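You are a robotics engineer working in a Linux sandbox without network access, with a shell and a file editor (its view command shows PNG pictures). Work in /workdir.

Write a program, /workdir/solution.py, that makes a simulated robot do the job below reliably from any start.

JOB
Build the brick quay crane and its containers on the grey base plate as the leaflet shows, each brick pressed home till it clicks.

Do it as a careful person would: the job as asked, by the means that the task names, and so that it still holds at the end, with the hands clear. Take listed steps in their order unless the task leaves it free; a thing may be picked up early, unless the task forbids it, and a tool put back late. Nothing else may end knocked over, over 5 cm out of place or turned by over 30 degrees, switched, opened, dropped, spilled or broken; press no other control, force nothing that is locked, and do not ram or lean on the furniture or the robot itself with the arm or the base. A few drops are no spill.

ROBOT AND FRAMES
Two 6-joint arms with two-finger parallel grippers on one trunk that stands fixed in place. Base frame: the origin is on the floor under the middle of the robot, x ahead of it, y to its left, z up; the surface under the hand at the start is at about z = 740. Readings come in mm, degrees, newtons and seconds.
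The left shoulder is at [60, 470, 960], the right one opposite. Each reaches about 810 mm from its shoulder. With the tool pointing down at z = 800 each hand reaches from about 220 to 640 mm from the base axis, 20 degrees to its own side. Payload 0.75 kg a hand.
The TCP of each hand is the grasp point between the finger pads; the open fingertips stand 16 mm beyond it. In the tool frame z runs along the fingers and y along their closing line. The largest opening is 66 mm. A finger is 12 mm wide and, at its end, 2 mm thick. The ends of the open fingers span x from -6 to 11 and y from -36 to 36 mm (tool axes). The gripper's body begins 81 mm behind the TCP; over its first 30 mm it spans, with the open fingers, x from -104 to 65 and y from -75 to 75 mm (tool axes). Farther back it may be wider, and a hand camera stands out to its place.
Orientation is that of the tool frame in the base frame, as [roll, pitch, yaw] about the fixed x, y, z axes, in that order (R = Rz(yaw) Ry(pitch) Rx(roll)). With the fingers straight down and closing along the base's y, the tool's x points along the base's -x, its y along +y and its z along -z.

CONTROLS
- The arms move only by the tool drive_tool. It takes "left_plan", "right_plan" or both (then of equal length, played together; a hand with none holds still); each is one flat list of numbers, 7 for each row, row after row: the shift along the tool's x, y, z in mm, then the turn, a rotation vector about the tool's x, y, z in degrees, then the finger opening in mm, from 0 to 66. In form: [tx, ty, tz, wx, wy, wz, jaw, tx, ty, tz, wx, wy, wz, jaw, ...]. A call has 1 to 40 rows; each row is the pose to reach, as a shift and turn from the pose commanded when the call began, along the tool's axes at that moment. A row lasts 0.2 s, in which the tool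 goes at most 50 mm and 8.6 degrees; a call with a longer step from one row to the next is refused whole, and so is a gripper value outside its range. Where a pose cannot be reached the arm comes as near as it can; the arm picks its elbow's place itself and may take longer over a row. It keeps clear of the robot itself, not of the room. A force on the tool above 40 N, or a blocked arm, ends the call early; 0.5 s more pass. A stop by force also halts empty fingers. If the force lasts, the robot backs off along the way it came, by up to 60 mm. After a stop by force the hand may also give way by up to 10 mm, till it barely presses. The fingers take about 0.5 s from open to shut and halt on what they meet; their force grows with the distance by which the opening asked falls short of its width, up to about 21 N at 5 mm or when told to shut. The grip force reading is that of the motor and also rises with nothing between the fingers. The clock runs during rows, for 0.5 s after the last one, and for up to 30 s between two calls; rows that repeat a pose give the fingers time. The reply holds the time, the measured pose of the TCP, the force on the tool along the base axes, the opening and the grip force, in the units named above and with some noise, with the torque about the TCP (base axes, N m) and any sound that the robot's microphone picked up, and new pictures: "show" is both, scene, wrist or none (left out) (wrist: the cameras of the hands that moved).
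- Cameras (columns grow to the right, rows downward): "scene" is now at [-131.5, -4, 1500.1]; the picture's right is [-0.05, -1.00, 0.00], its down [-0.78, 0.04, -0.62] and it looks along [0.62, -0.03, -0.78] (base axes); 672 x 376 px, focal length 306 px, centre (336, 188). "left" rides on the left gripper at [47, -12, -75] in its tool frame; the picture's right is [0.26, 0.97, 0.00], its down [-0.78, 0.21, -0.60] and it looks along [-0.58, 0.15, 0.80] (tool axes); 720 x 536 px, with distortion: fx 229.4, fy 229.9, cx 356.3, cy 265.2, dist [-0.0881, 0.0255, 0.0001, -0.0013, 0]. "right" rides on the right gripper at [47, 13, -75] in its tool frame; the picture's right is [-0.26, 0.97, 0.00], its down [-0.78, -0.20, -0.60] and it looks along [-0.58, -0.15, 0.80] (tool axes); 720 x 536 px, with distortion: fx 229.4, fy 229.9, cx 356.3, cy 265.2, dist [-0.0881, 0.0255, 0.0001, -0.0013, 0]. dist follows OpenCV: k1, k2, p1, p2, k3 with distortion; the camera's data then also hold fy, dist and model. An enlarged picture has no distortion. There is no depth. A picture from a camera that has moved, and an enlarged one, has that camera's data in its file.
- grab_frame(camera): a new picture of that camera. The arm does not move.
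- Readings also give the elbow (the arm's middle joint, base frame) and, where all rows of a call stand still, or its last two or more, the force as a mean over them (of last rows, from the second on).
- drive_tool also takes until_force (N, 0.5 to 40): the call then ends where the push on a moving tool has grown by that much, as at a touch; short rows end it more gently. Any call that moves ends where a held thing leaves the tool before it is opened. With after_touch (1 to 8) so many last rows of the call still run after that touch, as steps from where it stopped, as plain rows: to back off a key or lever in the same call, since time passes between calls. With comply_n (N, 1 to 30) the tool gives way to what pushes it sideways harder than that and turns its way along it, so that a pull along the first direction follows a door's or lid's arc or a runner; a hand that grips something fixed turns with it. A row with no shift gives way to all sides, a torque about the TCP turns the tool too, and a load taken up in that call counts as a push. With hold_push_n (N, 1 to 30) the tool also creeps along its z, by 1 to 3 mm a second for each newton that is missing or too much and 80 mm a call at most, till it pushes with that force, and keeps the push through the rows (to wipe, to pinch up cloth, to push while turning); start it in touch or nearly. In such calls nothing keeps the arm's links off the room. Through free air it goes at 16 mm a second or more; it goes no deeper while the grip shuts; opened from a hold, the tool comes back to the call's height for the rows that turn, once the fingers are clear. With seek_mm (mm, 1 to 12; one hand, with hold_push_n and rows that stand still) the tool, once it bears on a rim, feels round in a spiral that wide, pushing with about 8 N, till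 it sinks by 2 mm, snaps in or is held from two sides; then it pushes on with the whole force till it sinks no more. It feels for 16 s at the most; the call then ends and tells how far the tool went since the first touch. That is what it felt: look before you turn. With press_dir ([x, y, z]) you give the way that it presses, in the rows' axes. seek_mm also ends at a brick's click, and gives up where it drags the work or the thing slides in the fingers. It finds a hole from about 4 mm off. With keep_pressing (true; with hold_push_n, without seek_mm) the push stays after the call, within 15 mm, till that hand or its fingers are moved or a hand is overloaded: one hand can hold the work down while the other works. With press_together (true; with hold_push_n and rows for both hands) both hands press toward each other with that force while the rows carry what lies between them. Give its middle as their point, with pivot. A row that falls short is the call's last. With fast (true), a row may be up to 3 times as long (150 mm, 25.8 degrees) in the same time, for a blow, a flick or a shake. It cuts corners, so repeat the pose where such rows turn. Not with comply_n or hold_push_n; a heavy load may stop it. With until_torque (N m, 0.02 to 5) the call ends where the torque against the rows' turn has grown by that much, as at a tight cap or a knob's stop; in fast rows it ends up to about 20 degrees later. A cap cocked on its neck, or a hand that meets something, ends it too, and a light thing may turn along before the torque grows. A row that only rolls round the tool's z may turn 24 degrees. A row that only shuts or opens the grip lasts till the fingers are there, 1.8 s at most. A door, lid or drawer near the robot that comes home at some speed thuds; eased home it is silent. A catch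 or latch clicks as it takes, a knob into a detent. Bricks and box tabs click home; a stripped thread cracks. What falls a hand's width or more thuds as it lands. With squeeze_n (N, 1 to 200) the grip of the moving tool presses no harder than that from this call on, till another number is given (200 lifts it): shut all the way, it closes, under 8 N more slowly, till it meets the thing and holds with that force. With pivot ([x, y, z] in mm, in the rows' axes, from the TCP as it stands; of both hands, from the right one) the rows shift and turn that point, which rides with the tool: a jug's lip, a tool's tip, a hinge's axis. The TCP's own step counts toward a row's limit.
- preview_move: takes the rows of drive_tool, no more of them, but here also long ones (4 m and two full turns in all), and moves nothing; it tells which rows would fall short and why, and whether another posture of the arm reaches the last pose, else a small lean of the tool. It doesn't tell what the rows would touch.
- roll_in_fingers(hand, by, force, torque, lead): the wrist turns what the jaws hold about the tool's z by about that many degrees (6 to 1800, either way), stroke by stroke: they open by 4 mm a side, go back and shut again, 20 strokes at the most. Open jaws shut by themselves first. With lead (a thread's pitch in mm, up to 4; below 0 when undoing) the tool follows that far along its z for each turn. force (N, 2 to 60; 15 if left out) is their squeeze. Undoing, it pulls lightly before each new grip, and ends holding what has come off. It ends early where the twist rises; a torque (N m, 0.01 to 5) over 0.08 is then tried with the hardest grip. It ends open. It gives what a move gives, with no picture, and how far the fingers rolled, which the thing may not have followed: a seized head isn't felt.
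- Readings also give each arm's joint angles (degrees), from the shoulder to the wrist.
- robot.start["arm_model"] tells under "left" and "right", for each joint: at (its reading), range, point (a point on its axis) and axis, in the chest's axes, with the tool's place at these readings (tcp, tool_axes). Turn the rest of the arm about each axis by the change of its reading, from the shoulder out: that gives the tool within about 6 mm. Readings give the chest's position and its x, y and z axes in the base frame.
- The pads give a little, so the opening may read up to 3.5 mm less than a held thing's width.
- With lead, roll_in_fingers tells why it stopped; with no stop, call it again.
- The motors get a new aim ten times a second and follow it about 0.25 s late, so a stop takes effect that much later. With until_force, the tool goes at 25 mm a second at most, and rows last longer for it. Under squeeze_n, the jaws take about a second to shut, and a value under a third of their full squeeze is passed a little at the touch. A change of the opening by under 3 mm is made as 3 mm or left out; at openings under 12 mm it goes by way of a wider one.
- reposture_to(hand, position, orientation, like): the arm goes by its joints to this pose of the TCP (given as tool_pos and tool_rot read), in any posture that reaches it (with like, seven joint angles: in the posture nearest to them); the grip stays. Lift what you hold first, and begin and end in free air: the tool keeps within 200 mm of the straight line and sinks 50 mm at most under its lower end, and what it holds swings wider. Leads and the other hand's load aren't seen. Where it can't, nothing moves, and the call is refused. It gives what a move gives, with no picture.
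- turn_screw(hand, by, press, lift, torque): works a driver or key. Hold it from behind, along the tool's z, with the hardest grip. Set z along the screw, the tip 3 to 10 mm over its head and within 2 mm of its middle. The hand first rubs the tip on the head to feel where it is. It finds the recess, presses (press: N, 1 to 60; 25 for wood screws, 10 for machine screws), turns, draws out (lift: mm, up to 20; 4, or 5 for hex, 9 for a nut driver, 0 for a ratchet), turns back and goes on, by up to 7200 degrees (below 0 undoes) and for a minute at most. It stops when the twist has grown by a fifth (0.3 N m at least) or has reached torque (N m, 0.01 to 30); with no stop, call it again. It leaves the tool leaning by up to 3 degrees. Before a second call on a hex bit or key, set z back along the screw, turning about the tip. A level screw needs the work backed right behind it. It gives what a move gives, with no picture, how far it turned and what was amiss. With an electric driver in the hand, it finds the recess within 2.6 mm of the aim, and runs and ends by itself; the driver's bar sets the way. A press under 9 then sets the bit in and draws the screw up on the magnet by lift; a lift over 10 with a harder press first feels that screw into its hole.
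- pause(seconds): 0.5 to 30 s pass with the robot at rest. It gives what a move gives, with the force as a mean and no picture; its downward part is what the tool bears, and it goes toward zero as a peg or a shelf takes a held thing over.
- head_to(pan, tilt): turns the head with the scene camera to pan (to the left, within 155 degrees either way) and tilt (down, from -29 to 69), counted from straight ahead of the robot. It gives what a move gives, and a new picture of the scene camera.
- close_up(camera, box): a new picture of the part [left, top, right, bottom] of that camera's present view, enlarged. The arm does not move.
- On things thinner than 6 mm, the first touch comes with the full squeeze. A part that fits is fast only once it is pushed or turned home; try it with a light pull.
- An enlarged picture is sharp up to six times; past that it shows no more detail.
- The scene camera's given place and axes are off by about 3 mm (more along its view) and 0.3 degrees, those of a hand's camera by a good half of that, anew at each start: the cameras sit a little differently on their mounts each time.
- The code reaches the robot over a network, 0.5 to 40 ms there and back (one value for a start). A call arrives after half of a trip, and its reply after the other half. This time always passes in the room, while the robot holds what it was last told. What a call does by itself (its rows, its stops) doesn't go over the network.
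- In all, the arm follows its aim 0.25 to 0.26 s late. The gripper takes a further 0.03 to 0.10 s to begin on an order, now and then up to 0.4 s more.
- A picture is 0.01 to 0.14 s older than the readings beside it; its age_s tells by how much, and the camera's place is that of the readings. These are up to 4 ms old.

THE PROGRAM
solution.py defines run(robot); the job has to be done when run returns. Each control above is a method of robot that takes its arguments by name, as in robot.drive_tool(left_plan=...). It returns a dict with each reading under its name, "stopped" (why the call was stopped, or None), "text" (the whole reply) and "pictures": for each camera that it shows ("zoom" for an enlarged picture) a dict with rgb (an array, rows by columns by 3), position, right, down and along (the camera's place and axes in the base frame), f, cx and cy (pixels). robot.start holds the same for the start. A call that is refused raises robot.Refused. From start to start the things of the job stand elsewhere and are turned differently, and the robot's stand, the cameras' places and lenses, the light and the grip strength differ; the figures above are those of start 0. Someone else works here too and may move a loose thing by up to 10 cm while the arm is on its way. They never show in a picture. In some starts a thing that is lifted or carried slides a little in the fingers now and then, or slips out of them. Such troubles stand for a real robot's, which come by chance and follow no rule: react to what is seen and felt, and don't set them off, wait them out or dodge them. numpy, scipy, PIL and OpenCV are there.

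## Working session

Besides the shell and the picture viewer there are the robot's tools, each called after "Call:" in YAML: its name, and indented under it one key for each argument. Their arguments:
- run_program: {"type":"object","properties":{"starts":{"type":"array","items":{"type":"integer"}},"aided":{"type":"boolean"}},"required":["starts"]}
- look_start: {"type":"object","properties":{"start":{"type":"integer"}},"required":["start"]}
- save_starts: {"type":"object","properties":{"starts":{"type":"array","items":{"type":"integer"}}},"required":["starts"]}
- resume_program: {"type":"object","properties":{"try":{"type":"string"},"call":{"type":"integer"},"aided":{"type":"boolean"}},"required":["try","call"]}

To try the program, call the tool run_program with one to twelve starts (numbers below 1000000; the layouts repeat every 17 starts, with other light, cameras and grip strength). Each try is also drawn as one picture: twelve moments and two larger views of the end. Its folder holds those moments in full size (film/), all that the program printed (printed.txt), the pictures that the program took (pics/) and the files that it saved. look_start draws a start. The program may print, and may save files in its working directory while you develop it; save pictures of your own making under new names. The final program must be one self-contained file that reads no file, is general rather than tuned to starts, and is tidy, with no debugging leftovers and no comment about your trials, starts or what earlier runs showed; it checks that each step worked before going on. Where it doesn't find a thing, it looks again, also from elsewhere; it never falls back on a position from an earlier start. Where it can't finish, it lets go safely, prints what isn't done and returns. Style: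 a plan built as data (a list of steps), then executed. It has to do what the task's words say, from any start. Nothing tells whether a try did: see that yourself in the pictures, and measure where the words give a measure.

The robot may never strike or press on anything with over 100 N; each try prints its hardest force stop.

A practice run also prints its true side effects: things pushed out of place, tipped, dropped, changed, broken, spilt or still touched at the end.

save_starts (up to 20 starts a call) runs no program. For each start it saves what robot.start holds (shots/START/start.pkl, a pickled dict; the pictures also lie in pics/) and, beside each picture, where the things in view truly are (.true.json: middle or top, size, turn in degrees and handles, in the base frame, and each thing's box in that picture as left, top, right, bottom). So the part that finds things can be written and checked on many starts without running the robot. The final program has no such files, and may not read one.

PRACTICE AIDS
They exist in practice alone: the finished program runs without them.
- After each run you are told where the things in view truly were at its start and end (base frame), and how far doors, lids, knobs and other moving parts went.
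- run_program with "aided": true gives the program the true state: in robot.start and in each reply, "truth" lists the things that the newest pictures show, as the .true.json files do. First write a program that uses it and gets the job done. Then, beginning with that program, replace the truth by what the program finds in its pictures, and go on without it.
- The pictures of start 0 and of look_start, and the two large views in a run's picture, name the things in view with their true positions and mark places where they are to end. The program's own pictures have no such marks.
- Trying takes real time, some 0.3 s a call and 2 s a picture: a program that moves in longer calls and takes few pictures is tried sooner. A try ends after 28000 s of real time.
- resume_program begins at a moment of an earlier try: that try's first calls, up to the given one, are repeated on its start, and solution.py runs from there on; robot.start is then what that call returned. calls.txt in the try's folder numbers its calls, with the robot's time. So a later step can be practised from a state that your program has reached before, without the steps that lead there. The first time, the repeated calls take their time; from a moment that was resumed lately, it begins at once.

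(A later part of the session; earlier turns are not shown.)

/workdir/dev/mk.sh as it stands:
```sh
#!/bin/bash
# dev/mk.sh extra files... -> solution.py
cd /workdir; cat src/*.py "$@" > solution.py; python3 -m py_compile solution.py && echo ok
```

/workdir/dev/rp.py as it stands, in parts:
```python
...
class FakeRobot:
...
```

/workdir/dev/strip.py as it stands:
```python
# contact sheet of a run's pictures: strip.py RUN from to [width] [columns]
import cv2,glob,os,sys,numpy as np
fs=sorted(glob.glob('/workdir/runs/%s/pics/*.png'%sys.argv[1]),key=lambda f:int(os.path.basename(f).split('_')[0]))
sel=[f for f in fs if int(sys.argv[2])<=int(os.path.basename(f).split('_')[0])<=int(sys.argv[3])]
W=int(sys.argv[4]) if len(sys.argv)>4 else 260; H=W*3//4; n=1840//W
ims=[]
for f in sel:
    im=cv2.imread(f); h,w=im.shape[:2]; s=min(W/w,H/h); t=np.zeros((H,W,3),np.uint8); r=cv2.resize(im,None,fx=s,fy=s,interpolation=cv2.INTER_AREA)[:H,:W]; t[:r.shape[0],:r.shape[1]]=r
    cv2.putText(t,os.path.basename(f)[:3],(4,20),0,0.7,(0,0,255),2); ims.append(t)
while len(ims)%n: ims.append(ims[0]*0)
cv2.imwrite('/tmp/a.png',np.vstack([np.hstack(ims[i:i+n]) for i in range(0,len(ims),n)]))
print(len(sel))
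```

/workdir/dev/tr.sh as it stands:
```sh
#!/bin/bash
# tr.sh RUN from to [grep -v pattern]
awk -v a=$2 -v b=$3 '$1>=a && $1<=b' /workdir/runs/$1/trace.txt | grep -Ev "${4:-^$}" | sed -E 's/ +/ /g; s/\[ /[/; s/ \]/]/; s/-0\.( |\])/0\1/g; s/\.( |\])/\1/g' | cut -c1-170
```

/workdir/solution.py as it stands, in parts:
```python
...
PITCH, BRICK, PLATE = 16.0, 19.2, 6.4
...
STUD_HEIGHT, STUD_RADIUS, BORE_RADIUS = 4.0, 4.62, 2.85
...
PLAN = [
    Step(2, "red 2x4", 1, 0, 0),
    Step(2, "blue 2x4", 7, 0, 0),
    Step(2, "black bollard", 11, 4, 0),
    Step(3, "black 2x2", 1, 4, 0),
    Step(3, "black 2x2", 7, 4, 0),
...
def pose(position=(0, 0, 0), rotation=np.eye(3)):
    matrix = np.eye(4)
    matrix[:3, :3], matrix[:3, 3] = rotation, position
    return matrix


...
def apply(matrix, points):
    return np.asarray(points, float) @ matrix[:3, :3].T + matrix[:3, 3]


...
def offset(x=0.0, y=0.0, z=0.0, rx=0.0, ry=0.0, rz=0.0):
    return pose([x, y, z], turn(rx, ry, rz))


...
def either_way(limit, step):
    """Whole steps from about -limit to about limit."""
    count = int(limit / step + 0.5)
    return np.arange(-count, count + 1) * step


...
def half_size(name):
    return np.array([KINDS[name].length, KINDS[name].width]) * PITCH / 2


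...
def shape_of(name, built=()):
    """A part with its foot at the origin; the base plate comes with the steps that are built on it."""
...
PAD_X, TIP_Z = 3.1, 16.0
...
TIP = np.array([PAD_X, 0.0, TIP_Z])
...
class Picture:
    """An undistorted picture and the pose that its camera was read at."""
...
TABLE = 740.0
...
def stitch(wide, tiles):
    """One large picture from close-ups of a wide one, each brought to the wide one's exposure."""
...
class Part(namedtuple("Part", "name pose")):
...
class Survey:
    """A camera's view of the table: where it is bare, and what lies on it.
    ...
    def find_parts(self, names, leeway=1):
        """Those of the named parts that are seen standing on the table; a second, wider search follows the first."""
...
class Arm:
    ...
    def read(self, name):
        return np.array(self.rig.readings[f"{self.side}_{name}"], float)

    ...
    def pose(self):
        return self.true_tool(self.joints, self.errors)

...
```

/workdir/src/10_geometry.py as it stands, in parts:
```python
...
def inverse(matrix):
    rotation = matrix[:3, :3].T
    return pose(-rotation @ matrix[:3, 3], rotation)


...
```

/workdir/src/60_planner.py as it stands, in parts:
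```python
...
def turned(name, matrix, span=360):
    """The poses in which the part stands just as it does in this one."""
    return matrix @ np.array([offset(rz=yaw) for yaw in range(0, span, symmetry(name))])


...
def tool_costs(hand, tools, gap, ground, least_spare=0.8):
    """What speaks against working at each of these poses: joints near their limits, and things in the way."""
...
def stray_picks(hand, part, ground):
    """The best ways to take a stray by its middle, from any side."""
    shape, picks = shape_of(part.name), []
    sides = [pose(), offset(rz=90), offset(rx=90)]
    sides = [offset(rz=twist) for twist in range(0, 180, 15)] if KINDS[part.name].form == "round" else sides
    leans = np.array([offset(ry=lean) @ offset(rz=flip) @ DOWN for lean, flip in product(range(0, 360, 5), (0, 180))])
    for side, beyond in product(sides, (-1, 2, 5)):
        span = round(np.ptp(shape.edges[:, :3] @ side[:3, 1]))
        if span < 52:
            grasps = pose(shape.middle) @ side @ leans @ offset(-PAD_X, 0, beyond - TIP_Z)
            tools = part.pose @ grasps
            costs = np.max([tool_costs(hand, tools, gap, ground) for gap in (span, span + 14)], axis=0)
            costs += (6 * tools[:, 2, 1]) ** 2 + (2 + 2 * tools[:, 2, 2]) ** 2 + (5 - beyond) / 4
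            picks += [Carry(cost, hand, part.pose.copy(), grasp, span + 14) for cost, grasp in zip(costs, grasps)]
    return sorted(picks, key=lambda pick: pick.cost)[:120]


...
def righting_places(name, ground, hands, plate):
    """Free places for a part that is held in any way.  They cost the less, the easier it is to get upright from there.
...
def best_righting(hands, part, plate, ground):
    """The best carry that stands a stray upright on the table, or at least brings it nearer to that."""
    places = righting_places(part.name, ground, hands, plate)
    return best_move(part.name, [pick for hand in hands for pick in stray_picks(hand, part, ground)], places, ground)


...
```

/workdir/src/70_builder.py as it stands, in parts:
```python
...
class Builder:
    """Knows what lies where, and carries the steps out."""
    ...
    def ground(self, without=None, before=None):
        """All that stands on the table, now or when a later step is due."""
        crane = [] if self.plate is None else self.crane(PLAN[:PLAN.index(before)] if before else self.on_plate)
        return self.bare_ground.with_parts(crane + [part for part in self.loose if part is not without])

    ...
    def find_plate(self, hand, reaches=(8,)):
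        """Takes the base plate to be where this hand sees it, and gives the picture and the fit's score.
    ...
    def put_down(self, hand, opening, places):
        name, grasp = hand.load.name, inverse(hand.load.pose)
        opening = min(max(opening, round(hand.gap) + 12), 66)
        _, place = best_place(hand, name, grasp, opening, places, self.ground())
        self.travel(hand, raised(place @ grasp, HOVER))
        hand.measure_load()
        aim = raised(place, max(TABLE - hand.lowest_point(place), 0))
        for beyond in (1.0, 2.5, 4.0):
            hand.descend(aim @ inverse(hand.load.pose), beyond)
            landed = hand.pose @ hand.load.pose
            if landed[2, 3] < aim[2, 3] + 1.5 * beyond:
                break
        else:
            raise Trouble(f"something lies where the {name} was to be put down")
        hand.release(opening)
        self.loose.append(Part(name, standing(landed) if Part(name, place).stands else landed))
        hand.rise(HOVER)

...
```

```bash
cd /workdir && for f in $(grep -lE " pick .*lean -(54|48) " runs/02[3-9]*/trace.txt); do echo == $f; grep -E -A22 " pick .*lean -(54|48) " $f | awk '/ pick /{p=($0 ~ /lean -(54|48) /)} p' | grep -E "pick|descend|put|load|grip" | sed -E 's/ +/ /g' | cut -c1-130; done | head -150
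```

```text
== runs/024_start100/trace.txt
 195 pick right white 2x3 [580.2 27.1 26.6] lean -48 roll 7 twist -0 open 48 cost 7.6
 199 descend miss [ 0.6 -1.5 -1.6] Fz 5.70
 201 grip 31.50
 203 load 0.00 0 [ 0.4 -0.8 -0.3 -3.7 0.2 -0. ] gap 31.30 over -5.6
 203 put_down right
 205 load 0.00 0 [0. 0. 0. 0. 0. 0.] gap 30.70 over -5.6
 206 descend miss [-0.3 2.2 2.5] Fz 9.00
 207 descend miss [0.2 3.5 2.3] Fz 7.80
 209 put [300.2 43.6 90.1]
== runs/024_start109/trace.txt
 550 pick left blue slope [575.5 -38.4 -63. ] lean -48 roll 7 twist -0 open 48 cost 6.9
 556 descend miss [-0.2 0.4 -1.2] Fz 5.30
 558 descend miss [-3.5 0.4 0.6] Fz 5.40
 560 descend miss [ 1.4 -0.8 1.9] Fz 3.30
 562 grip 31.20
 564 load 0.61 178 [-0.3 -1.7 0.2 -7.3 0.1 0.3] gap 31.20 over -7.9
 564 put_down left
 567 load 0.60 178 [-0.6 0. 0.2 0. 0.4 0. ] gap 31.10 over -7.7
 568 descend miss [ 3.1 -1.7 2. ] Fz 11.00
 569 descend miss [ 3.6 -3.3 2. ] Fz 12.30
 571 put [ 303.7 -23.3 -149.4]
== runs/024_start111/trace.txt
 546 pick left orange lamp [653.2 43.4 161.3] lean -48 roll 0 twist -0 open 32 cost 8.1
 552 descend miss [-2.2 1.1 -1.4] Fz 6.90
 554 descend miss [ 1. 0.4 -0.9] Fz 7.30
 556 grip 14.40
 558 load 0.71 80 [ 0.7 -0.2 -1. 0. -0. -0. ] gap 14.40 over -5.9
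 558 put_down left
 561 load 0.69 80 [ 0.1 -0. 0. -0. 0.1 -0. ] gap 14.40 over -5.9
 562 descend miss [ 2.1 -0.8 0.7] Fz 5.90
 564 put [302.2 -20.9 44.8]
== runs/025_start0/trace.txt
 218 pick left red 2x2 [410.7 140.1 24.1] lean -48 roll 0 twist -0 open 48 cost 0.0
 222 descend miss [0.8 0.8 0.2] Fz 4.40
 224 grip 30.60
 226 load 0.78 193 [ 0.1 0.3 0.2 0.4 -0.1 -0.3] gap 30.60 over -5.7
== runs/025_start1/trace.txt
 109 pick left black 2x2 [433. 240.8 10.9] lean -48 roll 0 twist -0 open 48 cost 0.0
 112 descend miss [-0.7 -0.8 -0. ] Fz 5.60
 114 grip 30.60
 116 load 0.72 193 [-0.4 0.1 0.9 0.3 0. -0.2] gap 30.60 over -5.4
 202 pick left white roof [410.6 364.3 28.8] lean -48 roll 0 twist -0 open 48 cost 0.1
 207 descend miss [ 0.9 -1.1 0.5] Fz 7.10
 209 grip 30.70
 211 load 0.67 169 [-0.8 0.1 0.3 -0.2 0.2 -0.1] gap 30.70 over -0.4
== runs/025_start2/trace.txt
 89 pick right yellow 2x2 [ 381. -209.7 -28.6] lean -54 roll 0 twist -0 open 48 cost 0.1
 94 descend miss [ 0.4 0.9 -0.7] Fz 5.90
 96 descend miss [ 4.8 -1.7 0. ] Fz 5.70
 98 descend miss [ 4.1 -1. 0.2] Fz 6.40
 100 descend miss [ 1.8 -0.2 0. ] Fz 5.70
 145 pick left orange lamp [519.4 57.3 -21.8] lean -54 roll 0 twist -0 open 32 cost 0.0
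 148 descend miss [ 1. 4.3 -3.1] Fz 7.30
 150 descend miss [-0.1 -1.1 0.2] Fz 7.30
 152 grip 14.30
 154 load 0.64 76 [-0. 0.3 0. 0. 0.7 -0. ] gap 14.30 over -5.8
 183 pick right black bollard [339.7 62.5 54.7] lean -54 roll 0 twist -0 open 32 cost 4.6
 188 pick right blue 2x2 [ 582. -278.3 48.5] lean -54 roll 0 twist -0 open 48 cost 0.0
 192 descend miss [-1.4 2.9 -0.1] Fz 5.70
 194 descend miss [-1.3 -0.3 -0.4] Fz 6.50
 196 grip 30.30
 198 load 0.65 182 [-0.3 0.1 0.1 0.2 0.3 0.1] gap 30.30 over -5.7
 274 pick left red 2x2 [399.5 275.5 60.6] lean -54 roll 0 twist -0 open 48 cost 0.0
 277 descend miss [-0.2 -1.6 -0.3] Fz 4.00
 279 grip 30.30
 281 load 0.69 183 [ 0.1 0.2 0.2 0.2 -0.2 0.1] gap 30.30 over -5.5
== runs/025_start3/trace.txt
 326 pick right clear 2x2 [ 507.9 -198.7 94.6] lean -54 roll 0 twist -0 open 48 cost 0.0
 330 descend miss [ 0.6 -0.6 -0.6] Fz 5.30
 332 grip 30.90
 334 load 0.71 192 [-0.4 0.1 0.3 0.2 0.1 0. ] gap 30.90 over -5.2
 399 pick right blue 2x2 [ 434.2 -346.5 91.4] lean -54 roll 0 twist -0 open 48 cost 0.0
 405 descend miss [-0.6 0.2 -0.3] Fz 4.00
 407 grip 30.70
 409 load 0.73 193 [-0.8 0.1 0.3 0. 0.1 -0.1] gap 30.70 over -5.3
 461 pick left black drum [ 342.6 163. -145.1] lean -54 roll 0 twist -0 open 48 cost 0.0
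 466 descend miss [ 2. 0.4 -1.2] Fz 5.00
 468 descend miss [ 0.1 -1.3 -0.1] Fz 5.90
 470 grip 30.20
 472 load 0.65 203 [-0.7 0.1 0. 0.1 -0. -0.4] gap 30.20 over -6.2
== runs/025_start5/trace.txt
 186 pick right clear 2x2 [ 376.5 -208.3 -46.8] lean -48 roll 0 twist -0 open 48 cost 0.1
 190 descend miss [-1.8 0.8 -0.7] Fz 5.30
 192 grip 30.60
 194 load 0.69 192 [-0.3 0.1 0.2 -0.1 0.1 -0.1] gap 30.60 over -4.7
== runs/025_start6/trace.txt
 74 pick left red 2x2 [517.1 147.1 13.5] lean -48 roll 0 twist -0 open 48 cost 0.2
 78 descend miss [-0.1 0.8 -0.4] Fz 5.00
 80 grip 30.70
 82 load 0.74 193 [-0.2 0.1 0.1 -0. -0. -0.1] gap 30.70 over -5.0
 145 pick right blue 2x2 [ 320.3 -448.1 -90.5] lean -48 roll 0 twist -0 open 48 cost 0.0
 150 descend miss [ 1.6 1.9 -0.3] Fz 4.90
 152 grip 30.40
 154 load 0.67 183 [ 0.1 0. 0.1 -0.1 0.2 -0.1] gap 30.40 over -5.5
 164 pick left black 2x2 [370.7 79.1 -9.7] lean -48 roll 0 twist -0 open 48 cost 0.0
 168 descend miss [ 0.8 -2. 1. ] Fz 4.80
 170 descend miss [-1.3 0.5 1.1] Fz 6.50
 172 grip 30.40
 174 load 0.71 182 [-0.3 0. 0.6 0. -0.3 0.1] gap 30.40 over -6.2
 184 pick right clear 2x2 [ 498.5 -126.1 17.4] lean -48 roll 0 twist -0 open 48 cost 0.2
 189 descend miss [-0.2 -0.5 0.4] Fz 4.70
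 191 grip 30.40
 193 load 0.63 186 [-0.2 0.1 0.5 0.2 -0. 0.1] gap 30.40 over -5.5
 258 pick right red 2x4 [ 519.5 -236.5 -42.2] lean -48 roll 0 twist -0 open 48 cost 0.0
 262 descend miss [-1.3 -0.8 -1.2] Fz 3.80
 264 grip 30.40
 266 load 0.74 313 [ 0.4 -0. -0.4 -0.2 0. 0.4] gap 30.40 over -5.0
== runs/026_start113/trace.txt
 386 pick right red 2x2 [ 676.9 -103.8 11.3] lean -54 roll -7 twist -0 open 42 cost 26.9
 390 descend miss [-0.4 -0.3 -2.5] Fz 7.00
 392 descend miss [ 0.7 -0.6 -0.1] Fz 6.90
 394 grip 31.60
 396 load 0.80 101 [-0.5 1.5 0.2 6.6 0.1 0.3] gap 31.60 over -5.4
 396 put_down right
 399 load 0.84 100 [-0.1 -0. -0.1 -0.1 0.2 0. ] gap 31.30 over -5.1
 400 descend miss [ 0.3 1.8 -0.1] Fz 7.50
 402 put [300.4 -38.3 104.9]
== runs/029_start126/trace.txt
 617 pick left blue slope [572.3 -35. -61.6] lean -48 roll 7 twist -0 open 48 cost 7.0
 623 descend miss [-2.7 0. -2.2] Fz 7.80
 625 descend miss [-0.8 -0.1 0.5] Fz 5.50
 627 grip 31.60
 629 load 0.78 124 [-0.3 -1.7 0.4 -7.5 -0.1 -0. ] gap 31.60 over -6.3
 629 put_down left
 632 load 0.77 122 [-0.1 0. 0. -0.1 0.1 0.1] gap 31.60 over -6.3
 633 descend miss [ 1.7 -1.8 2.4] Fz 9.30
 634 descend miss [ 1.6 -4.2 2.3] Fz 9.80
 637 put [ 301.6 -24.2 -149.7]
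== runs/029_start128/trace.txt
 565 pick left orange lamp [652.9 41.8 158.2] lean -54 roll 0 twist -0 open 26 cost 9.0
 571 descend miss [-0.2 2.1 -2.3] Fz 8.80
 573 descend miss [ 3. -0.8 -0.1] Fz 7.60
 575 descend miss [0.7 0.7 1. ] Fz 6.90
 577 grip 14.40
 579 load 0.56 47 [-0.2 -0.6 0. -0.2 -0.5 -0. ] gap 14.40 over -4.1
 579 put_down left
 582 load 0.56 47 [ 0.1 0. 0. -0.2 0. 0. ] gap 14.40 over -4.1
 583 descend miss [ 0.9 -0.9 -0.4] Fz 6.30
 585 put [281.1 -1. 44.7]
== runs/029_start130/trace.txt
 382 pick right red 2x2 [ 656.8 -109.9 11.2] lean -48 roll -7 twist -0 open 42 cost 14.4
 386 descend miss [-0.3 -1. -1.9] Fz 6.60
 388 grip 31.20
 390 load 0.84 124 [-0.4 1.2 -0.6 4.8 0.3 0.2] gap 31.20 over -5.3
 390 put_down right
 393 load 0.73 124 [-0.1 -0. 0. -0. -0. -0. ] gap 31.20 over -5.3
 394 descend miss [1.8 1.2 0.2] Fz 5.30
 396 put [301.9 -38.8 120.1]
```

```bash
cd /workdir && cp solution.py keep/solution_v28.py && python - <<'E'
import re
def sub(f,a,b):
    s=open(f).read(); assert s.count(a)==1,(f,a,s.count(a)); open(f,'w').write(s.replace(a,b))
P='src/60_planner.py'; B='src/70_builder.py'
sub(P,'''    """The best ways to take a stray by its middle, from any side."""
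    shape, picks = shape_of(part.name), []
''','''    """The best ways to take a stray, from any side: by its middle or, if it is long, anywhere up to its last stud."""
    shape, last_stud, picks = shape_of(part.name), half_size(part.name)[0] - PITCH / 2, []
    alongs = either_way(last_stud, min(last_stud, 24)) if last_stud >= PITCH else [0.0]
''')
sub(P,'''    for side, beyond in product(sides, (-1, 2, 5)):
        span = round(np.ptp(shape.edges[:, :3] @ side[:3, 1]))
        if span < 52:
            grasps = pose(shape.middle) @ side @ leans @ offset(-PAD_X, 0, beyond - TIP_Z)
''','''    for side, along, beyond in product(sides, alongs, (-1, 2, 5)):
        span = round(np.ptp(shape.edges[:, :3] @ side[:3, 1]))
        if span < 52 and abs(along * side[0, 1]) < 1:
            grasps = pose(shape.middle + (along, 0, 0)) @ side @ leans @ offset(-PAD_X, 0, beyond - TIP_Z)
''')
sub(P,'''(2 + 2 * tools[:, 2, 2]) ** 2 + (5 - beyond) / 4
''','''(2 + 2 * tools[:, 2, 2]) ** 2 + (5 - beyond) / 4 + abs(along) / 12
''')
sub(B,'''        for beyond in (1.0, 2.5, 4.0):
''','''        for beyond, allowed in ((1.0, 1.5), (2.5, 3.8), (4.0, 8.5)):
''')
sub(B,'''aim[2, 3] + 1.5 * beyond:''','''aim[2, 3] + allowed:''')
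E
python dev/lint.py
cat > dev/t31.py <<'E'
# offline: the beam lying in the gully at various shifts -> best righting carry
exec(open('/workdir/dev/rp.py').read())
import time
b=Builder(FakeRobot(13)); b.plate=offset(382,-97,TABLE,rz=-94); b.built=tuple(PLAN[:11])
def pic(f): return Picture(dict(json.load(open(f[:-4]+'.json')),rgb=cv2.imread(f)[:,:,::-1]))
d='/workdir/runs/031_start149/pics/'
v=Survey(stitch(pic(d+'460_scene.png'),[pic(d+'%d_zoom.png'%k) for k in range(461,467)]))
b.plate=v.find_plate(b.built,b.plate); b.loose=v.find_parts([s.kind for s in PLAN[12:]]); b.bare_ground=v.ground()
print(b.plate[:3,3],[p.name for p in b.loose])
for shift in (-45,-23,-12,0,12,30):
    part=Part('yellow beam',b.plate@offset(shift,0,PLATE+STUD_HEIGHT)); t=time.time()
    c=best_righting(b.hands,part,b.plate,b.ground()); g=c.grasp
    print(shift,'cost %.1f'%c.cost,c.hand.side,'tip',apply(g,TIP).round(1),'lean %.0f'%np.degrees(np.arctan2(g[0,2],-g[2,2])),'open',c.opening,'%.1f s'%(time.time()-t))
E
python dev/t31.py
```

```text
blank runs [] lines 2058
[385.86 -93.06 740.  ] ['blue 2x2', 'red 2x2', 'clear 2x2', 'white roof', 'blue slope', 'black drum', 'orange lamp']
-45 cost 8.1 left tip [-48.6   0.    4. ] lean 35 open 46 1.0 s
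-23 cost 9.3 left tip [-71.    0.    1.5] lean 30 open 46 1.0 s
-12 cost 31.8 left tip [-72.7   0.    3.9] lean 45 open 46 1.0 s
0 cost 30.0 right tip [72.6  0.   4. ] lean -40 open 46 1.1 s
12 cost 26.8 right tip [71.9  0.   4.2] lean 5 open 46 1.4 s
30 cost 10.7 right tip [72.7  0.   3.9] lean -45 open 46 1.2 s
```

```bash
cd /workdir && cat > dev/e22.py <<'E'

# ---- dev: resume with some steps built
_init0=Builder.__init__
def _init(self,robot): _init0(self,robot); self.built=tuple(PLAN[:11])
Builder.__init__=_init
E
dev/mk.sh dev/trace.py dev/e22.py
```

```text
ok
```

Call:
resume_program:
  try: "031_start149"
  call: 356
  aided: false

```text
start 149: the program crashed; ended at 628 s after 0 calls; force stops 0; side effects: none; picture: runs/032_start149/film.png
truly, at the start (base frame, mm): grey base plate middle [387.0, -90.0, 745.0], turned 86.0 degrees; red two-by-four brick middle [555.0, -24.0, 752.0], turned 75.0 degrees; blue two-by-four brick middle [414.0, -255.0, 752.0], turned -127.0 degrees; black round brick middle [486.0, -187.0, 752.0], turned 163.0 degrees; black two-by-two brick middle [388.0, 69.0, 752.0], turned -109.0 degrees; black two-by-two brick middle [316.0, -239.0, 752.0], turned -73.0 degrees; green two-by-four brick middle [333.0, 305.0, 752.0], turned -30.0 degrees; white two-by-three brick middle [491.0, 48.0, 752.0], turned 13.0 degrees; yellow two-by-two brick middle [591.0, 114.0, 752.0], turned -116.0 degrees; yellow two-by-two brick middle [515.0, -234.0, 752.0], turned -106.0 degrees; yellow two-by-two brick middle [285.0, -176.0, 752.0], turned 75.0 degrees; yellow two-by-two brick middle [391.0, -376.0, 752.0], turned -166.0 degrees; yellow two-by-ten building plate middle [485.0, 260.0, 745.0], turned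 180.0 degrees; blue two-by-two brick middle [485.0, -423.0, 752.0], turned -133.0 degrees; red two-by-two brick middle [454.0, 142.0, 752.0], turned -87.0 degrees; clear blue two-by-two brick middle [512.0, -355.0, 752.0], turned 160.0 degrees
truly, at the end (base frame, mm): grey base plate middle [382.0, -97.0, 745.0], turned 86.0 degrees; red two-by-four brick middle [354.0, -47.0, 758.0], turned -94.0 degrees; blue two-by-four brick middle [347.0, -142.0, 758.0], turned 86.0 degrees; black round brick middle [400.0, -186.0, 758.0], turned 95.0 degrees; black two-by-two brick middle [412.0, -131.0, 758.0], turned -94.0 degrees; black two-by-two brick middle [419.0, -35.0, 758.0], turned 176.0 degrees; green two-by-four brick middle [353.0, -63.0, 777.0], turned 86.0 degrees; white two-by-three brick middle [347.0, -134.0, 777.0], turned 86.0 degrees; yellow two-by-two brick middle [412.0, -131.0, 797.0], turned -4.0 degrees; yellow two-by-two brick middle [412.0, -131.0, 777.0], turned 176.0 degrees; yellow two-by-two brick middle [419.0, -35.0, 777.0], turned -4.0 degrees; yellow two-by-two brick middle [419.0, -35.0, 796.0], turned -4.0 degrees; yellow two-by-ten building plate middle [384.0, -74.0, 756.0], turned 86.0 degrees; blue two-by-two brick middle [485.0, -423.0, 752.0], turned -133.0 degrees; red two-by-two brick middle [454.0, 142.0, 752.0], turned -87.0 degrees; clear blue two-by-two brick middle [512.0, -355.0, 752.0], turned 160.0 degrees
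Traceback (most recent call last):
  File "solution.py", line 2128, in run
    try: _run(robot)
         ~~~~^^^^^^^
  File "solution.py", line 2051, in run
    builder = Builder(robot)
  File "solution.py", line 2136, in _init
    def _init(self,robot): _init0(self,robot); self.built=tuple(PLAN[:11])
                           ~~~~~~^^^^^^^^^^^^
  File "solution.py", line 2082, in g
    try: r=f(self,*a,**k)
           ~^^^^^^^^^^^^^
  File "solution.py", line 1638, in __init__
    self.hands = [Hand(self.rig, side) for side in ("left", "right")]
                  ~~~~^^^^^^^^^^^^^^^^
  File "solution.py", line 1159, in __init__
    self.lens = Picture(rig.robot.start["pictures"][side])
                        ~~~~~~~~~~~~~~~~~~~~~~~~~~~^^^^^^
KeyError: 'left'

Traceback (most recent call last):
  File "solution.py", line 2132, in run
    print('built',len(_B[0].built),'heard',{k:sum(str(e.get('heard')).count(k) for e in _LOG) for k in ('click','pop','thud')},'calls',len(_LOG),_ST,'real %.0f'%(_time.time()-t0),'rss %.0f'%(__import__('resource').getrusage(0).ru_maxrss/1e3))
                      ~~^^^
IndexError: list index out of range
```

```bash
cd /workdir && cat > dev/e22.py <<'E'

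# ---- dev: resume with some steps built
_init0=Builder.__init__
def _init(self,robot):
    robot.start['pictures']={c:robot.grab_frame(camera=c)['pictures'][c] for c in ('left','right')}
    _init0(self,robot); self.built=tuple(PLAN[:11])
Builder.__init__=_init
_out0=Builder.carry_out
Builder.carry_out=lambda s,step: step in s.built or _out0(s,step)
E
dev/mk.sh dev/trace.py dev/e22.py
```

```text
ok
```

Call:
resume_program:
  try: "031_start149"
  call: 356
  aided: false

```text
start 149: the program ran to its end; ended at 1301 s after 322 calls; force stops 0; side effects: none; picture: runs/033_start149/film.png
truly, at the start (base frame, mm): grey base plate middle [387.0, -90.0, 745.0], turned 86.0 degrees; red two-by-four brick middle [555.0, -24.0, 752.0], turned 75.0 degrees; blue two-by-four brick middle [414.0, -255.0, 752.0], turned -127.0 degrees; black round brick middle [486.0, -187.0, 752.0], turned 163.0 degrees; black two-by-two brick middle [388.0, 69.0, 752.0], turned -109.0 degrees; black two-by-two brick middle [316.0, -239.0, 752.0], turned -73.0 degrees; green two-by-four brick middle [333.0, 305.0, 752.0], turned -30.0 degrees; white two-by-three brick middle [491.0, 48.0, 752.0], turned 13.0 degrees; yellow two-by-two brick middle [591.0, 114.0, 752.0], turned -116.0 degrees; yellow two-by-two brick middle [515.0, -234.0, 752.0], turned -106.0 degrees; yellow two-by-two brick middle [285.0, -176.0, 752.0], turned 75.0 degrees; yellow two-by-two brick middle [391.0, -376.0, 752.0], turned -166.0 degrees; yellow two-by-ten building plate middle [485.0, 260.0, 745.0], turned 180.0 degrees; blue two-by-two brick middle [485.0, -423.0, 752.0], turned -133.0 degrees; red two-by-two brick middle [454.0, 142.0, 752.0], turned -87.0 degrees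; clear blue two-by-two brick middle [512.0, -355.0, 752.0], turned 160.0 degrees
truly, at the end (base frame, mm): grey base plate middle [386.0, -100.0, 745.0], turned 87.0 degrees; red two-by-four brick middle [356.0, -50.0, 758.0], turned -93.0 degrees; blue two-by-four brick middle [351.0, -146.0, 758.0], turned 87.0 degrees; black round brick middle [405.0, -189.0, 758.0], turned 97.0 degrees; black two-by-two brick middle [416.0, -133.0, 758.0], turned -93.0 degrees; black two-by-two brick middle [421.0, -37.0, 758.0], turned 177.0 degrees; green two-by-four brick middle [355.0, -66.0, 777.0], turned 87.0 degrees; white two-by-three brick middle [352.0, -138.0, 777.0], turned 87.0 degrees; yellow two-by-two brick middle [416.0, -133.0, 796.0], turned -3.0 degrees; yellow two-by-two brick middle [416.0, -133.0, 777.0], turned 177.0 degrees; yellow two-by-two brick middle [421.0, -37.0, 777.0], turned -3.0 degrees; yellow two-by-two brick middle [421.0, -37.0, 796.0], turned -3.0 degrees; yellow two-by-ten building plate middle [418.0, -101.0, 809.0], turned 87.0 degrees; blue two-by-two brick middle [421.0, -37.0, 822.0], turned -93.0 degrees; red two-by-two brick middle [418.0, -85.0, 822.0], turned 177.0 degrees; clear blue two-by-two brick middle [416.0, -133.0, 822.0], turned -3.0 degrees
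built 19 heard {'click': 8, 'pop': 0, 'thud': 0} calls 320 {'taps': 37, 'pics': 138, 'surveys': 2, 'pushes': 1, 'picks': 12} real 1056 rss 429
```

```bash
cd /workdir && dev/tr.sh 033_start149 0 90 "locate" | head -70; python dev/heights.py '033*'; ls runs/033_start149/pics | head -3; python dev/strip.py 033_start149 40 80 360
```

```text
 27 survey plate [385.9 -93.1 -94] loose 7 built 11
 27 search [] missing ['yellow beam']
 27 inspect yellow beam [385.9 -93.1]
 35 calibrate right
 35 calibrated [-0.9 -0.1 0 3.4 -0.4 -1.7 0.7 1.6 0.4] mount [-1.6 -0.8 3.3]
 37 leads 2
 38 make_out 0.71 903 [384.9 -66.7 751.9] tilt 0.98 levels 5
 38 inspected False [384.9 -66.7 751.9] tilt 0.98
 38 == STEP 11 yellow beam t=752
 47 calibrate left
 47 calibrated [0.2 0 0 -0.2 -1 5.4 -1.8 1.8 0.2] mount [-0.4 1 1.8]
 47 pick left yellow beam [384.9 -66.7 85.6] lean 25 roll 0 twist -0 open 46 cost 8.5
 50 stray 0.85 709 [-3.4 -2.8 -1.3 -1.1 0.3 0.6]
 51 descend miss [-1 0.4 1.2] Fz 6.10
 52 stray 0.77 450 [-0.3 0 0.2 -0.1 0 0]
 53 grip 31.00
 55 load 0.77 419 [-1.6 -1.5 -0.1 0.1 -0.2 1.2] gap 31.00 over 2.8
 55 put_down left
 58 load 0.75 420 [0.1 0 0.1 -0.1 -0.2 0] gap 31.00 over 3.1
 59 descend miss [2.4 -0.5 0.1] Fz 4.10
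 61 put [321.9 216.7 -105.5]
 61 search ['yellow beam'] missing []
 61 inspect yellow beam [321.9 216.7]
 63 leads 5
 64 make_out 0.91 796 [315.9 184.5 739.8] tilt 0.33 levels 2
 64 inspected True [315.9 184.5 740] tilt 0.00
 64 pick left yellow beam [315.9 184.5 75] lean 0 roll 0 twist -0 open 48 cost 2.5
 67 descend miss [1.3 -1.3 0.6] Fz 8.50
 69 grip 30.90
 71 load 0.84 686 [0.4 0 0.2 -0.1 0.2 -0.1] gap 30.90 over 0.0
 71 put_down left
 74 load 0.82 686 [-0.1 0 0 -0.1 0 0] gap 30.90 over 0.0
 75 descend miss [-0.4 -0.4 0.6] Fz 6.50
 77 put [299.6 -0.4 -90.2]
 77 pick right yellow beam [299.6 -0.4 -90.2] lean 0 roll 0 twist -0 open 48 cost 0.0
 82 descend miss [1.1 -0.1 0.4] Fz 5.20
 84 grip 30.90
 86 load 0.83 596 [0.3 -0.1 0.1 0 -0.1 -0.5] gap 30.90 over -0.1
 86 fit_on right
 89 load 0.81 596 [0 -0.1 0 -0.2 0 0] gap 30.90 over -0.1
 89 rel [3.2 -1.6 26.6 -0.8 -0.8 -1] miss 4.07
 90 descend miss [-0.9 -0.5 0.1] Fz 1.30
                    bollard          2x4          2x3         roof        slope         drum         lamp
start149 0.73   +0.1 (0.72)  +0.2 (0.82)  +0.2 (0.75)  -0.2 (0.75)  -0.4 (0.83)  -0.4 (0.70)  -0.6 (0.75)
401_left.json
401_left.png
402_right.jsonTraceback (most recent call last):
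  File "/workdir/dev/strip.py", line 11, in <module>
    cv2.imwrite('/tmp/a.png',np.vstack([np.hstack(ims[i:i+n]) for i in range(0,len(ims),n)]))
                             ~~~~~~~~~^^^^^^^^^^^^^^^^^^^^^^^^^^^^^^^^^^^^^^^^^^^^^^^^^^^^^^
    return _nx.concatenate(arrs, 0, dtype=dtype, casting=casting)
           ~~~~~~~~~~~~~~~^^^^^^^^^^^^^^^^^^^^^^^^^^^^^^^^^^^^^^^
ValueError: need at least one array to concatenate
```

```bash
cd /workdir && ls runs/033_start149/pics | grep png | sed -n 25,50p | tr '\n' ' '; python dev/strip.py 033_start149 448 482 450; dev/tr.sh 033_start149 47 70
```

```text
434_zoom.png 436_zoom.png 438_zoom.png 440_zoom.png 441_zoom.png 445_zoom.png 447_zoom.png 449_zoom.png 451_zoom.png 454_zoom.png 456_zoom.png 459_zoom.png 463_zoom.png 468_zoom.png 469_zoom.png 471_zoom.png 473_zoom.png 476_zoom.png 480_zoom.png 487_zoom.png 489_zoom.png 492_zoom.png 494_zoom.png 495_zoom.png 497_zoom.png 498_zoom.png 12
 47 calibrate left
 47 locate 0.83 114 [-0.5 -0.1 0 0.1 0 0]
 47 locate 0.00 0 [0 0 0 0 0 0]
 47 locate 0.61 2204 [0.3 0.9 0 0 0.1 0.1]
 47 locate 0.93 32 [0 0.3 0 0 0 0]
 47 locate 0.70 243 [0.6 0.9 -0.2 0 0 0.2]
 47 locate 0.63 236 [0 0 0 0 0 -0.1]
 47 locate 0.81 94 [0.5 0.2 0 0 0 -0.4]
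 47 locate 0.59 1886 [0.6 0.7 -1 0 0.1 0.1]
 47 locate 0.79 85 [1.5 0.9 0 0 0 -0.3]
 47 locate 0.77 259 [0.2 -0.3 -0.1 0.1 0.1 -0.4]
 47 locate 0.82 178 [0.4 0.2 0.2 0 -0.1 0]
 47 locate 0.81 45 [0.2 -0.4 0 0 0 1.8]
 47 calibrated [0.2 0 0 -0.2 -1 5.4 -1.8 1.8 0.2] mount [-0.4 1 1.8]
 47 pick left yellow beam [384.9 -66.7 85.6] lean 25 roll 0 twist -0 open 46 cost 8.5
 50 stray 0.85 709 [-3.4 -2.8 -1.3 -1.1 0.3 0.6]
 51 descend miss [-1 0.4 1.2] Fz 6.10
 52 stray 0.77 450 [-0.3 0 0.2 -0.1 0 0]
 53 grip 31.00
 55 load 0.77 419 [-1.6 -1.5 -0.1 0.1 -0.2 1.2] gap 31.00 over 2.8
 55 put_down left
 58 load 0.75 420 [0.1 0 0.1 -0.1 -0.2 0] gap 31.00 over 3.1
 59 descend miss [2.4 -0.5 0.1] Fz 4.10
 61 put [321.9 216.7 -105.5]
 61 search ['yellow beam'] missing []
 61 inspect yellow beam [321.9 216.7]
 63 leads 5
 64 make_out 0.91 796 [315.9 184.5 739.8] tilt 0.33 levels 2
 64 inspected True [315.9 184.5 740] tilt 0.00
 64 pick left yellow beam [315.9 184.5 75] lean 0 roll 0 twist -0 open 48 cost 2.5
 66 locate 0.90 900 [-0.1 0.4 0.2 -0.1 0 -0.1]
 67 descend miss [1.3 -1.3 0.6] Fz 8.50
 68 locate 0.80 712 [-0.1 0 0.3 -0.2 0 0]
 69 grip 30.90
```

View /tmp/a.png

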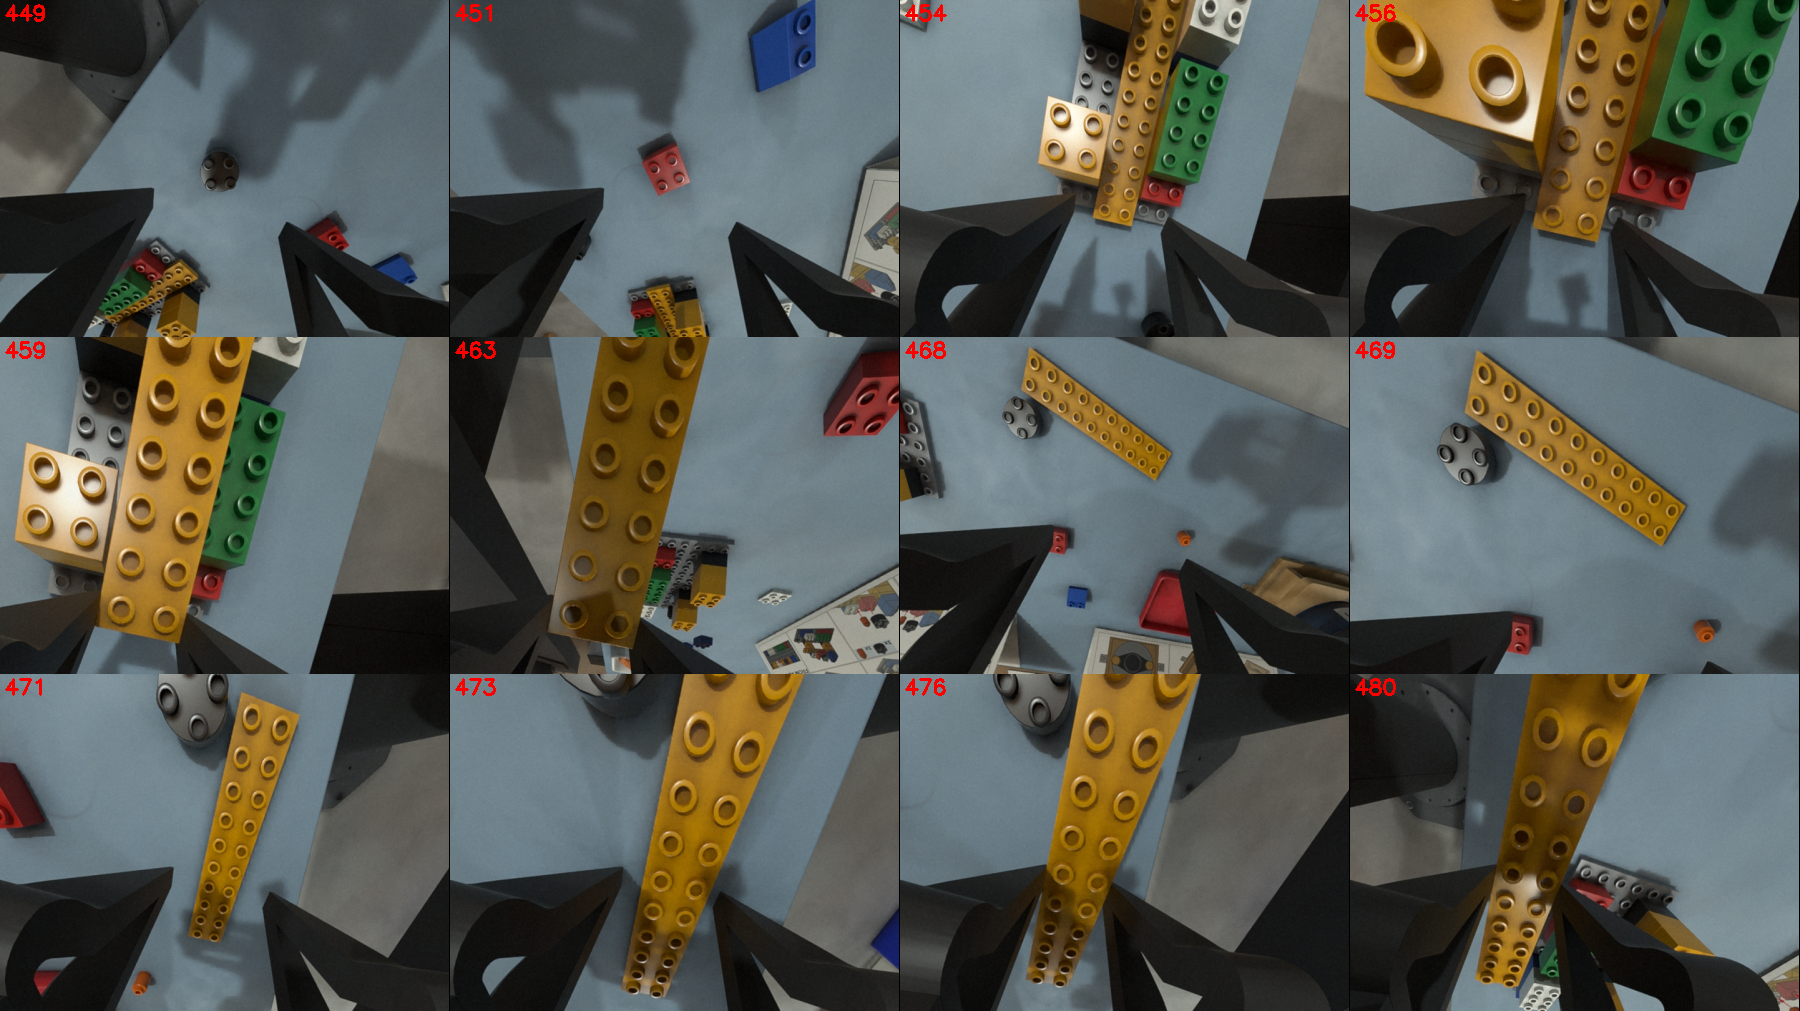

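```bash
cd /workdir && python - <<'E'
exec(open('/workdir/dev/rp.py').read())
L=pickle.load(open('runs/033_start149/log.pkl','rb'))
for i in range(52,66):
    e=L[i]; n=e['notes']
    s='%d %s'%(i+1,e['control'])
    if 'left_tool_pos' in e: s+=' t %.1f pos %s rot %s gap %s F %s'%(e['t'],e['left_tool_pos'],e['left_tool_rot'],e['left_finger_gap'],e['left_wrist_force'])
    if 'load' in n: s+=' tip in part %s'%apply(inverse(n['found']),TIP).round(1)
    print(s)
E
```

```text
53 drive_tool t 818.4 pos [389.6, 8.2, 761.8] rot [177.0, -24.4, -88.4] gap 31.0 F [-1.7, 2.5, 3.4]
54 drive_tool t 820.5 pos [388.6, 8.4, 818.2] rot [177.0, -24.5, -88.6] gap 31.0 F [0.1, -1.0, -7.3]
55 close_up tip in part [72.1  0.  -0.6]
56 drive_tool t 825.6 pos [342.3, 123.4, 933.8] rot [-146.3, 5.2, 153.1] gap 31.0 F [9.5, -8.0, -2.7]
57 drive_tool t 828.5 pos [312.9, 196.2, 947.1] rot [-175.4, 42.2, 80.7] gap 31.0 F [9.9, -4.8, -3.1]
58 close_up tip in part [71.9  0.1 -1. ]
59 drive_tool t 831.8 pos [313.7, 195.6, 894.3] rot [-175.9, 42.7, 80.6] gap 31.0 F [-7.9, 2.7, 4.1]
60 drive_tool t 832.9 pos [314.7, 195.5, 894.2] rot [-176.0, 42.7, 80.7] gap 46.0 F [-2.9, 0.9, 1.7]
61 drive_tool t 834.8 pos [312.7, 196.8, 949.0] rot [-176.1, 42.5, 80.5] gap 46.0 F [-0.7, -0.6, -6.8]
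62 drive_tool t 839.4 pos [367.7, 218.9, 941.8] rot [179.3, -0.5, -175.0] gap 66.0 F [-6.8, 5.5, -0.5]
63 close_up
64 close_up
65 drive_tool t 860.1 pos [318.9, 186.0, 817.1] rot [179.9, 0.0, -100.1] gap 48.0 F [1.3, -0.6, 5.8]
66 close_up
```

```bash
cd /workdir && cat > dev/t32.py <<'E'
exec(open('/workdir/dev/t31.py').read().split('for shift in')[0])
L=pickle.load(open('runs/033_start149/log.pkl','rb'))
held=L[54]['notes']['found']; grasp=inverse(held); h=b.hands[0]; name='yellow beam'; g=b.ground()
P=righting_places(name,g,b.hands,b.plate)
poses=turned(name,P.poses[:,None]); tc=tool_costs(h,poses@grasp,46,g,3)
tilt=np.degrees(np.arccos(P.poses[:,2,2])).round()
for t in np.unique(tilt):
    m=tilt==t; tot=tc[m].min(1)+P.costs[m]; k=tot.argmin()
    print('tilt',t,'n',m.sum(),'best %.1f tool %.1f place %.1f'%(tot[k],tc[m].min(1)[k],P.costs[m][k]),'min place %.1f'%P.costs[m].min(),P.poses[m][k][:3,3].round())
E
python dev/t32.py
```

```text
[385.86 -93.06 740.  ] ['blue 2x2', 'red 2x2', 'clear 2x2', 'white roof', 'blue slope', 'black drum', 'orange lamp']
tilt 0.0 n 630 best 1.8 tool 1.8 place 0.0 min place 0.0 [320. 220. 740.]
tilt 68.0 n 630 best 0.0 tool 0.0 place 0.0 min place 0.0 [319. 217. 814.]
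tilt 90.0 n 630 best 139.8 tool 127.8 place 12.0 min place 12.0 [343. 218. 756.]
tilt 180.0 n 630 best inf tool inf place 12.4 min place 12.0 [ 300. -280.  750.]
```

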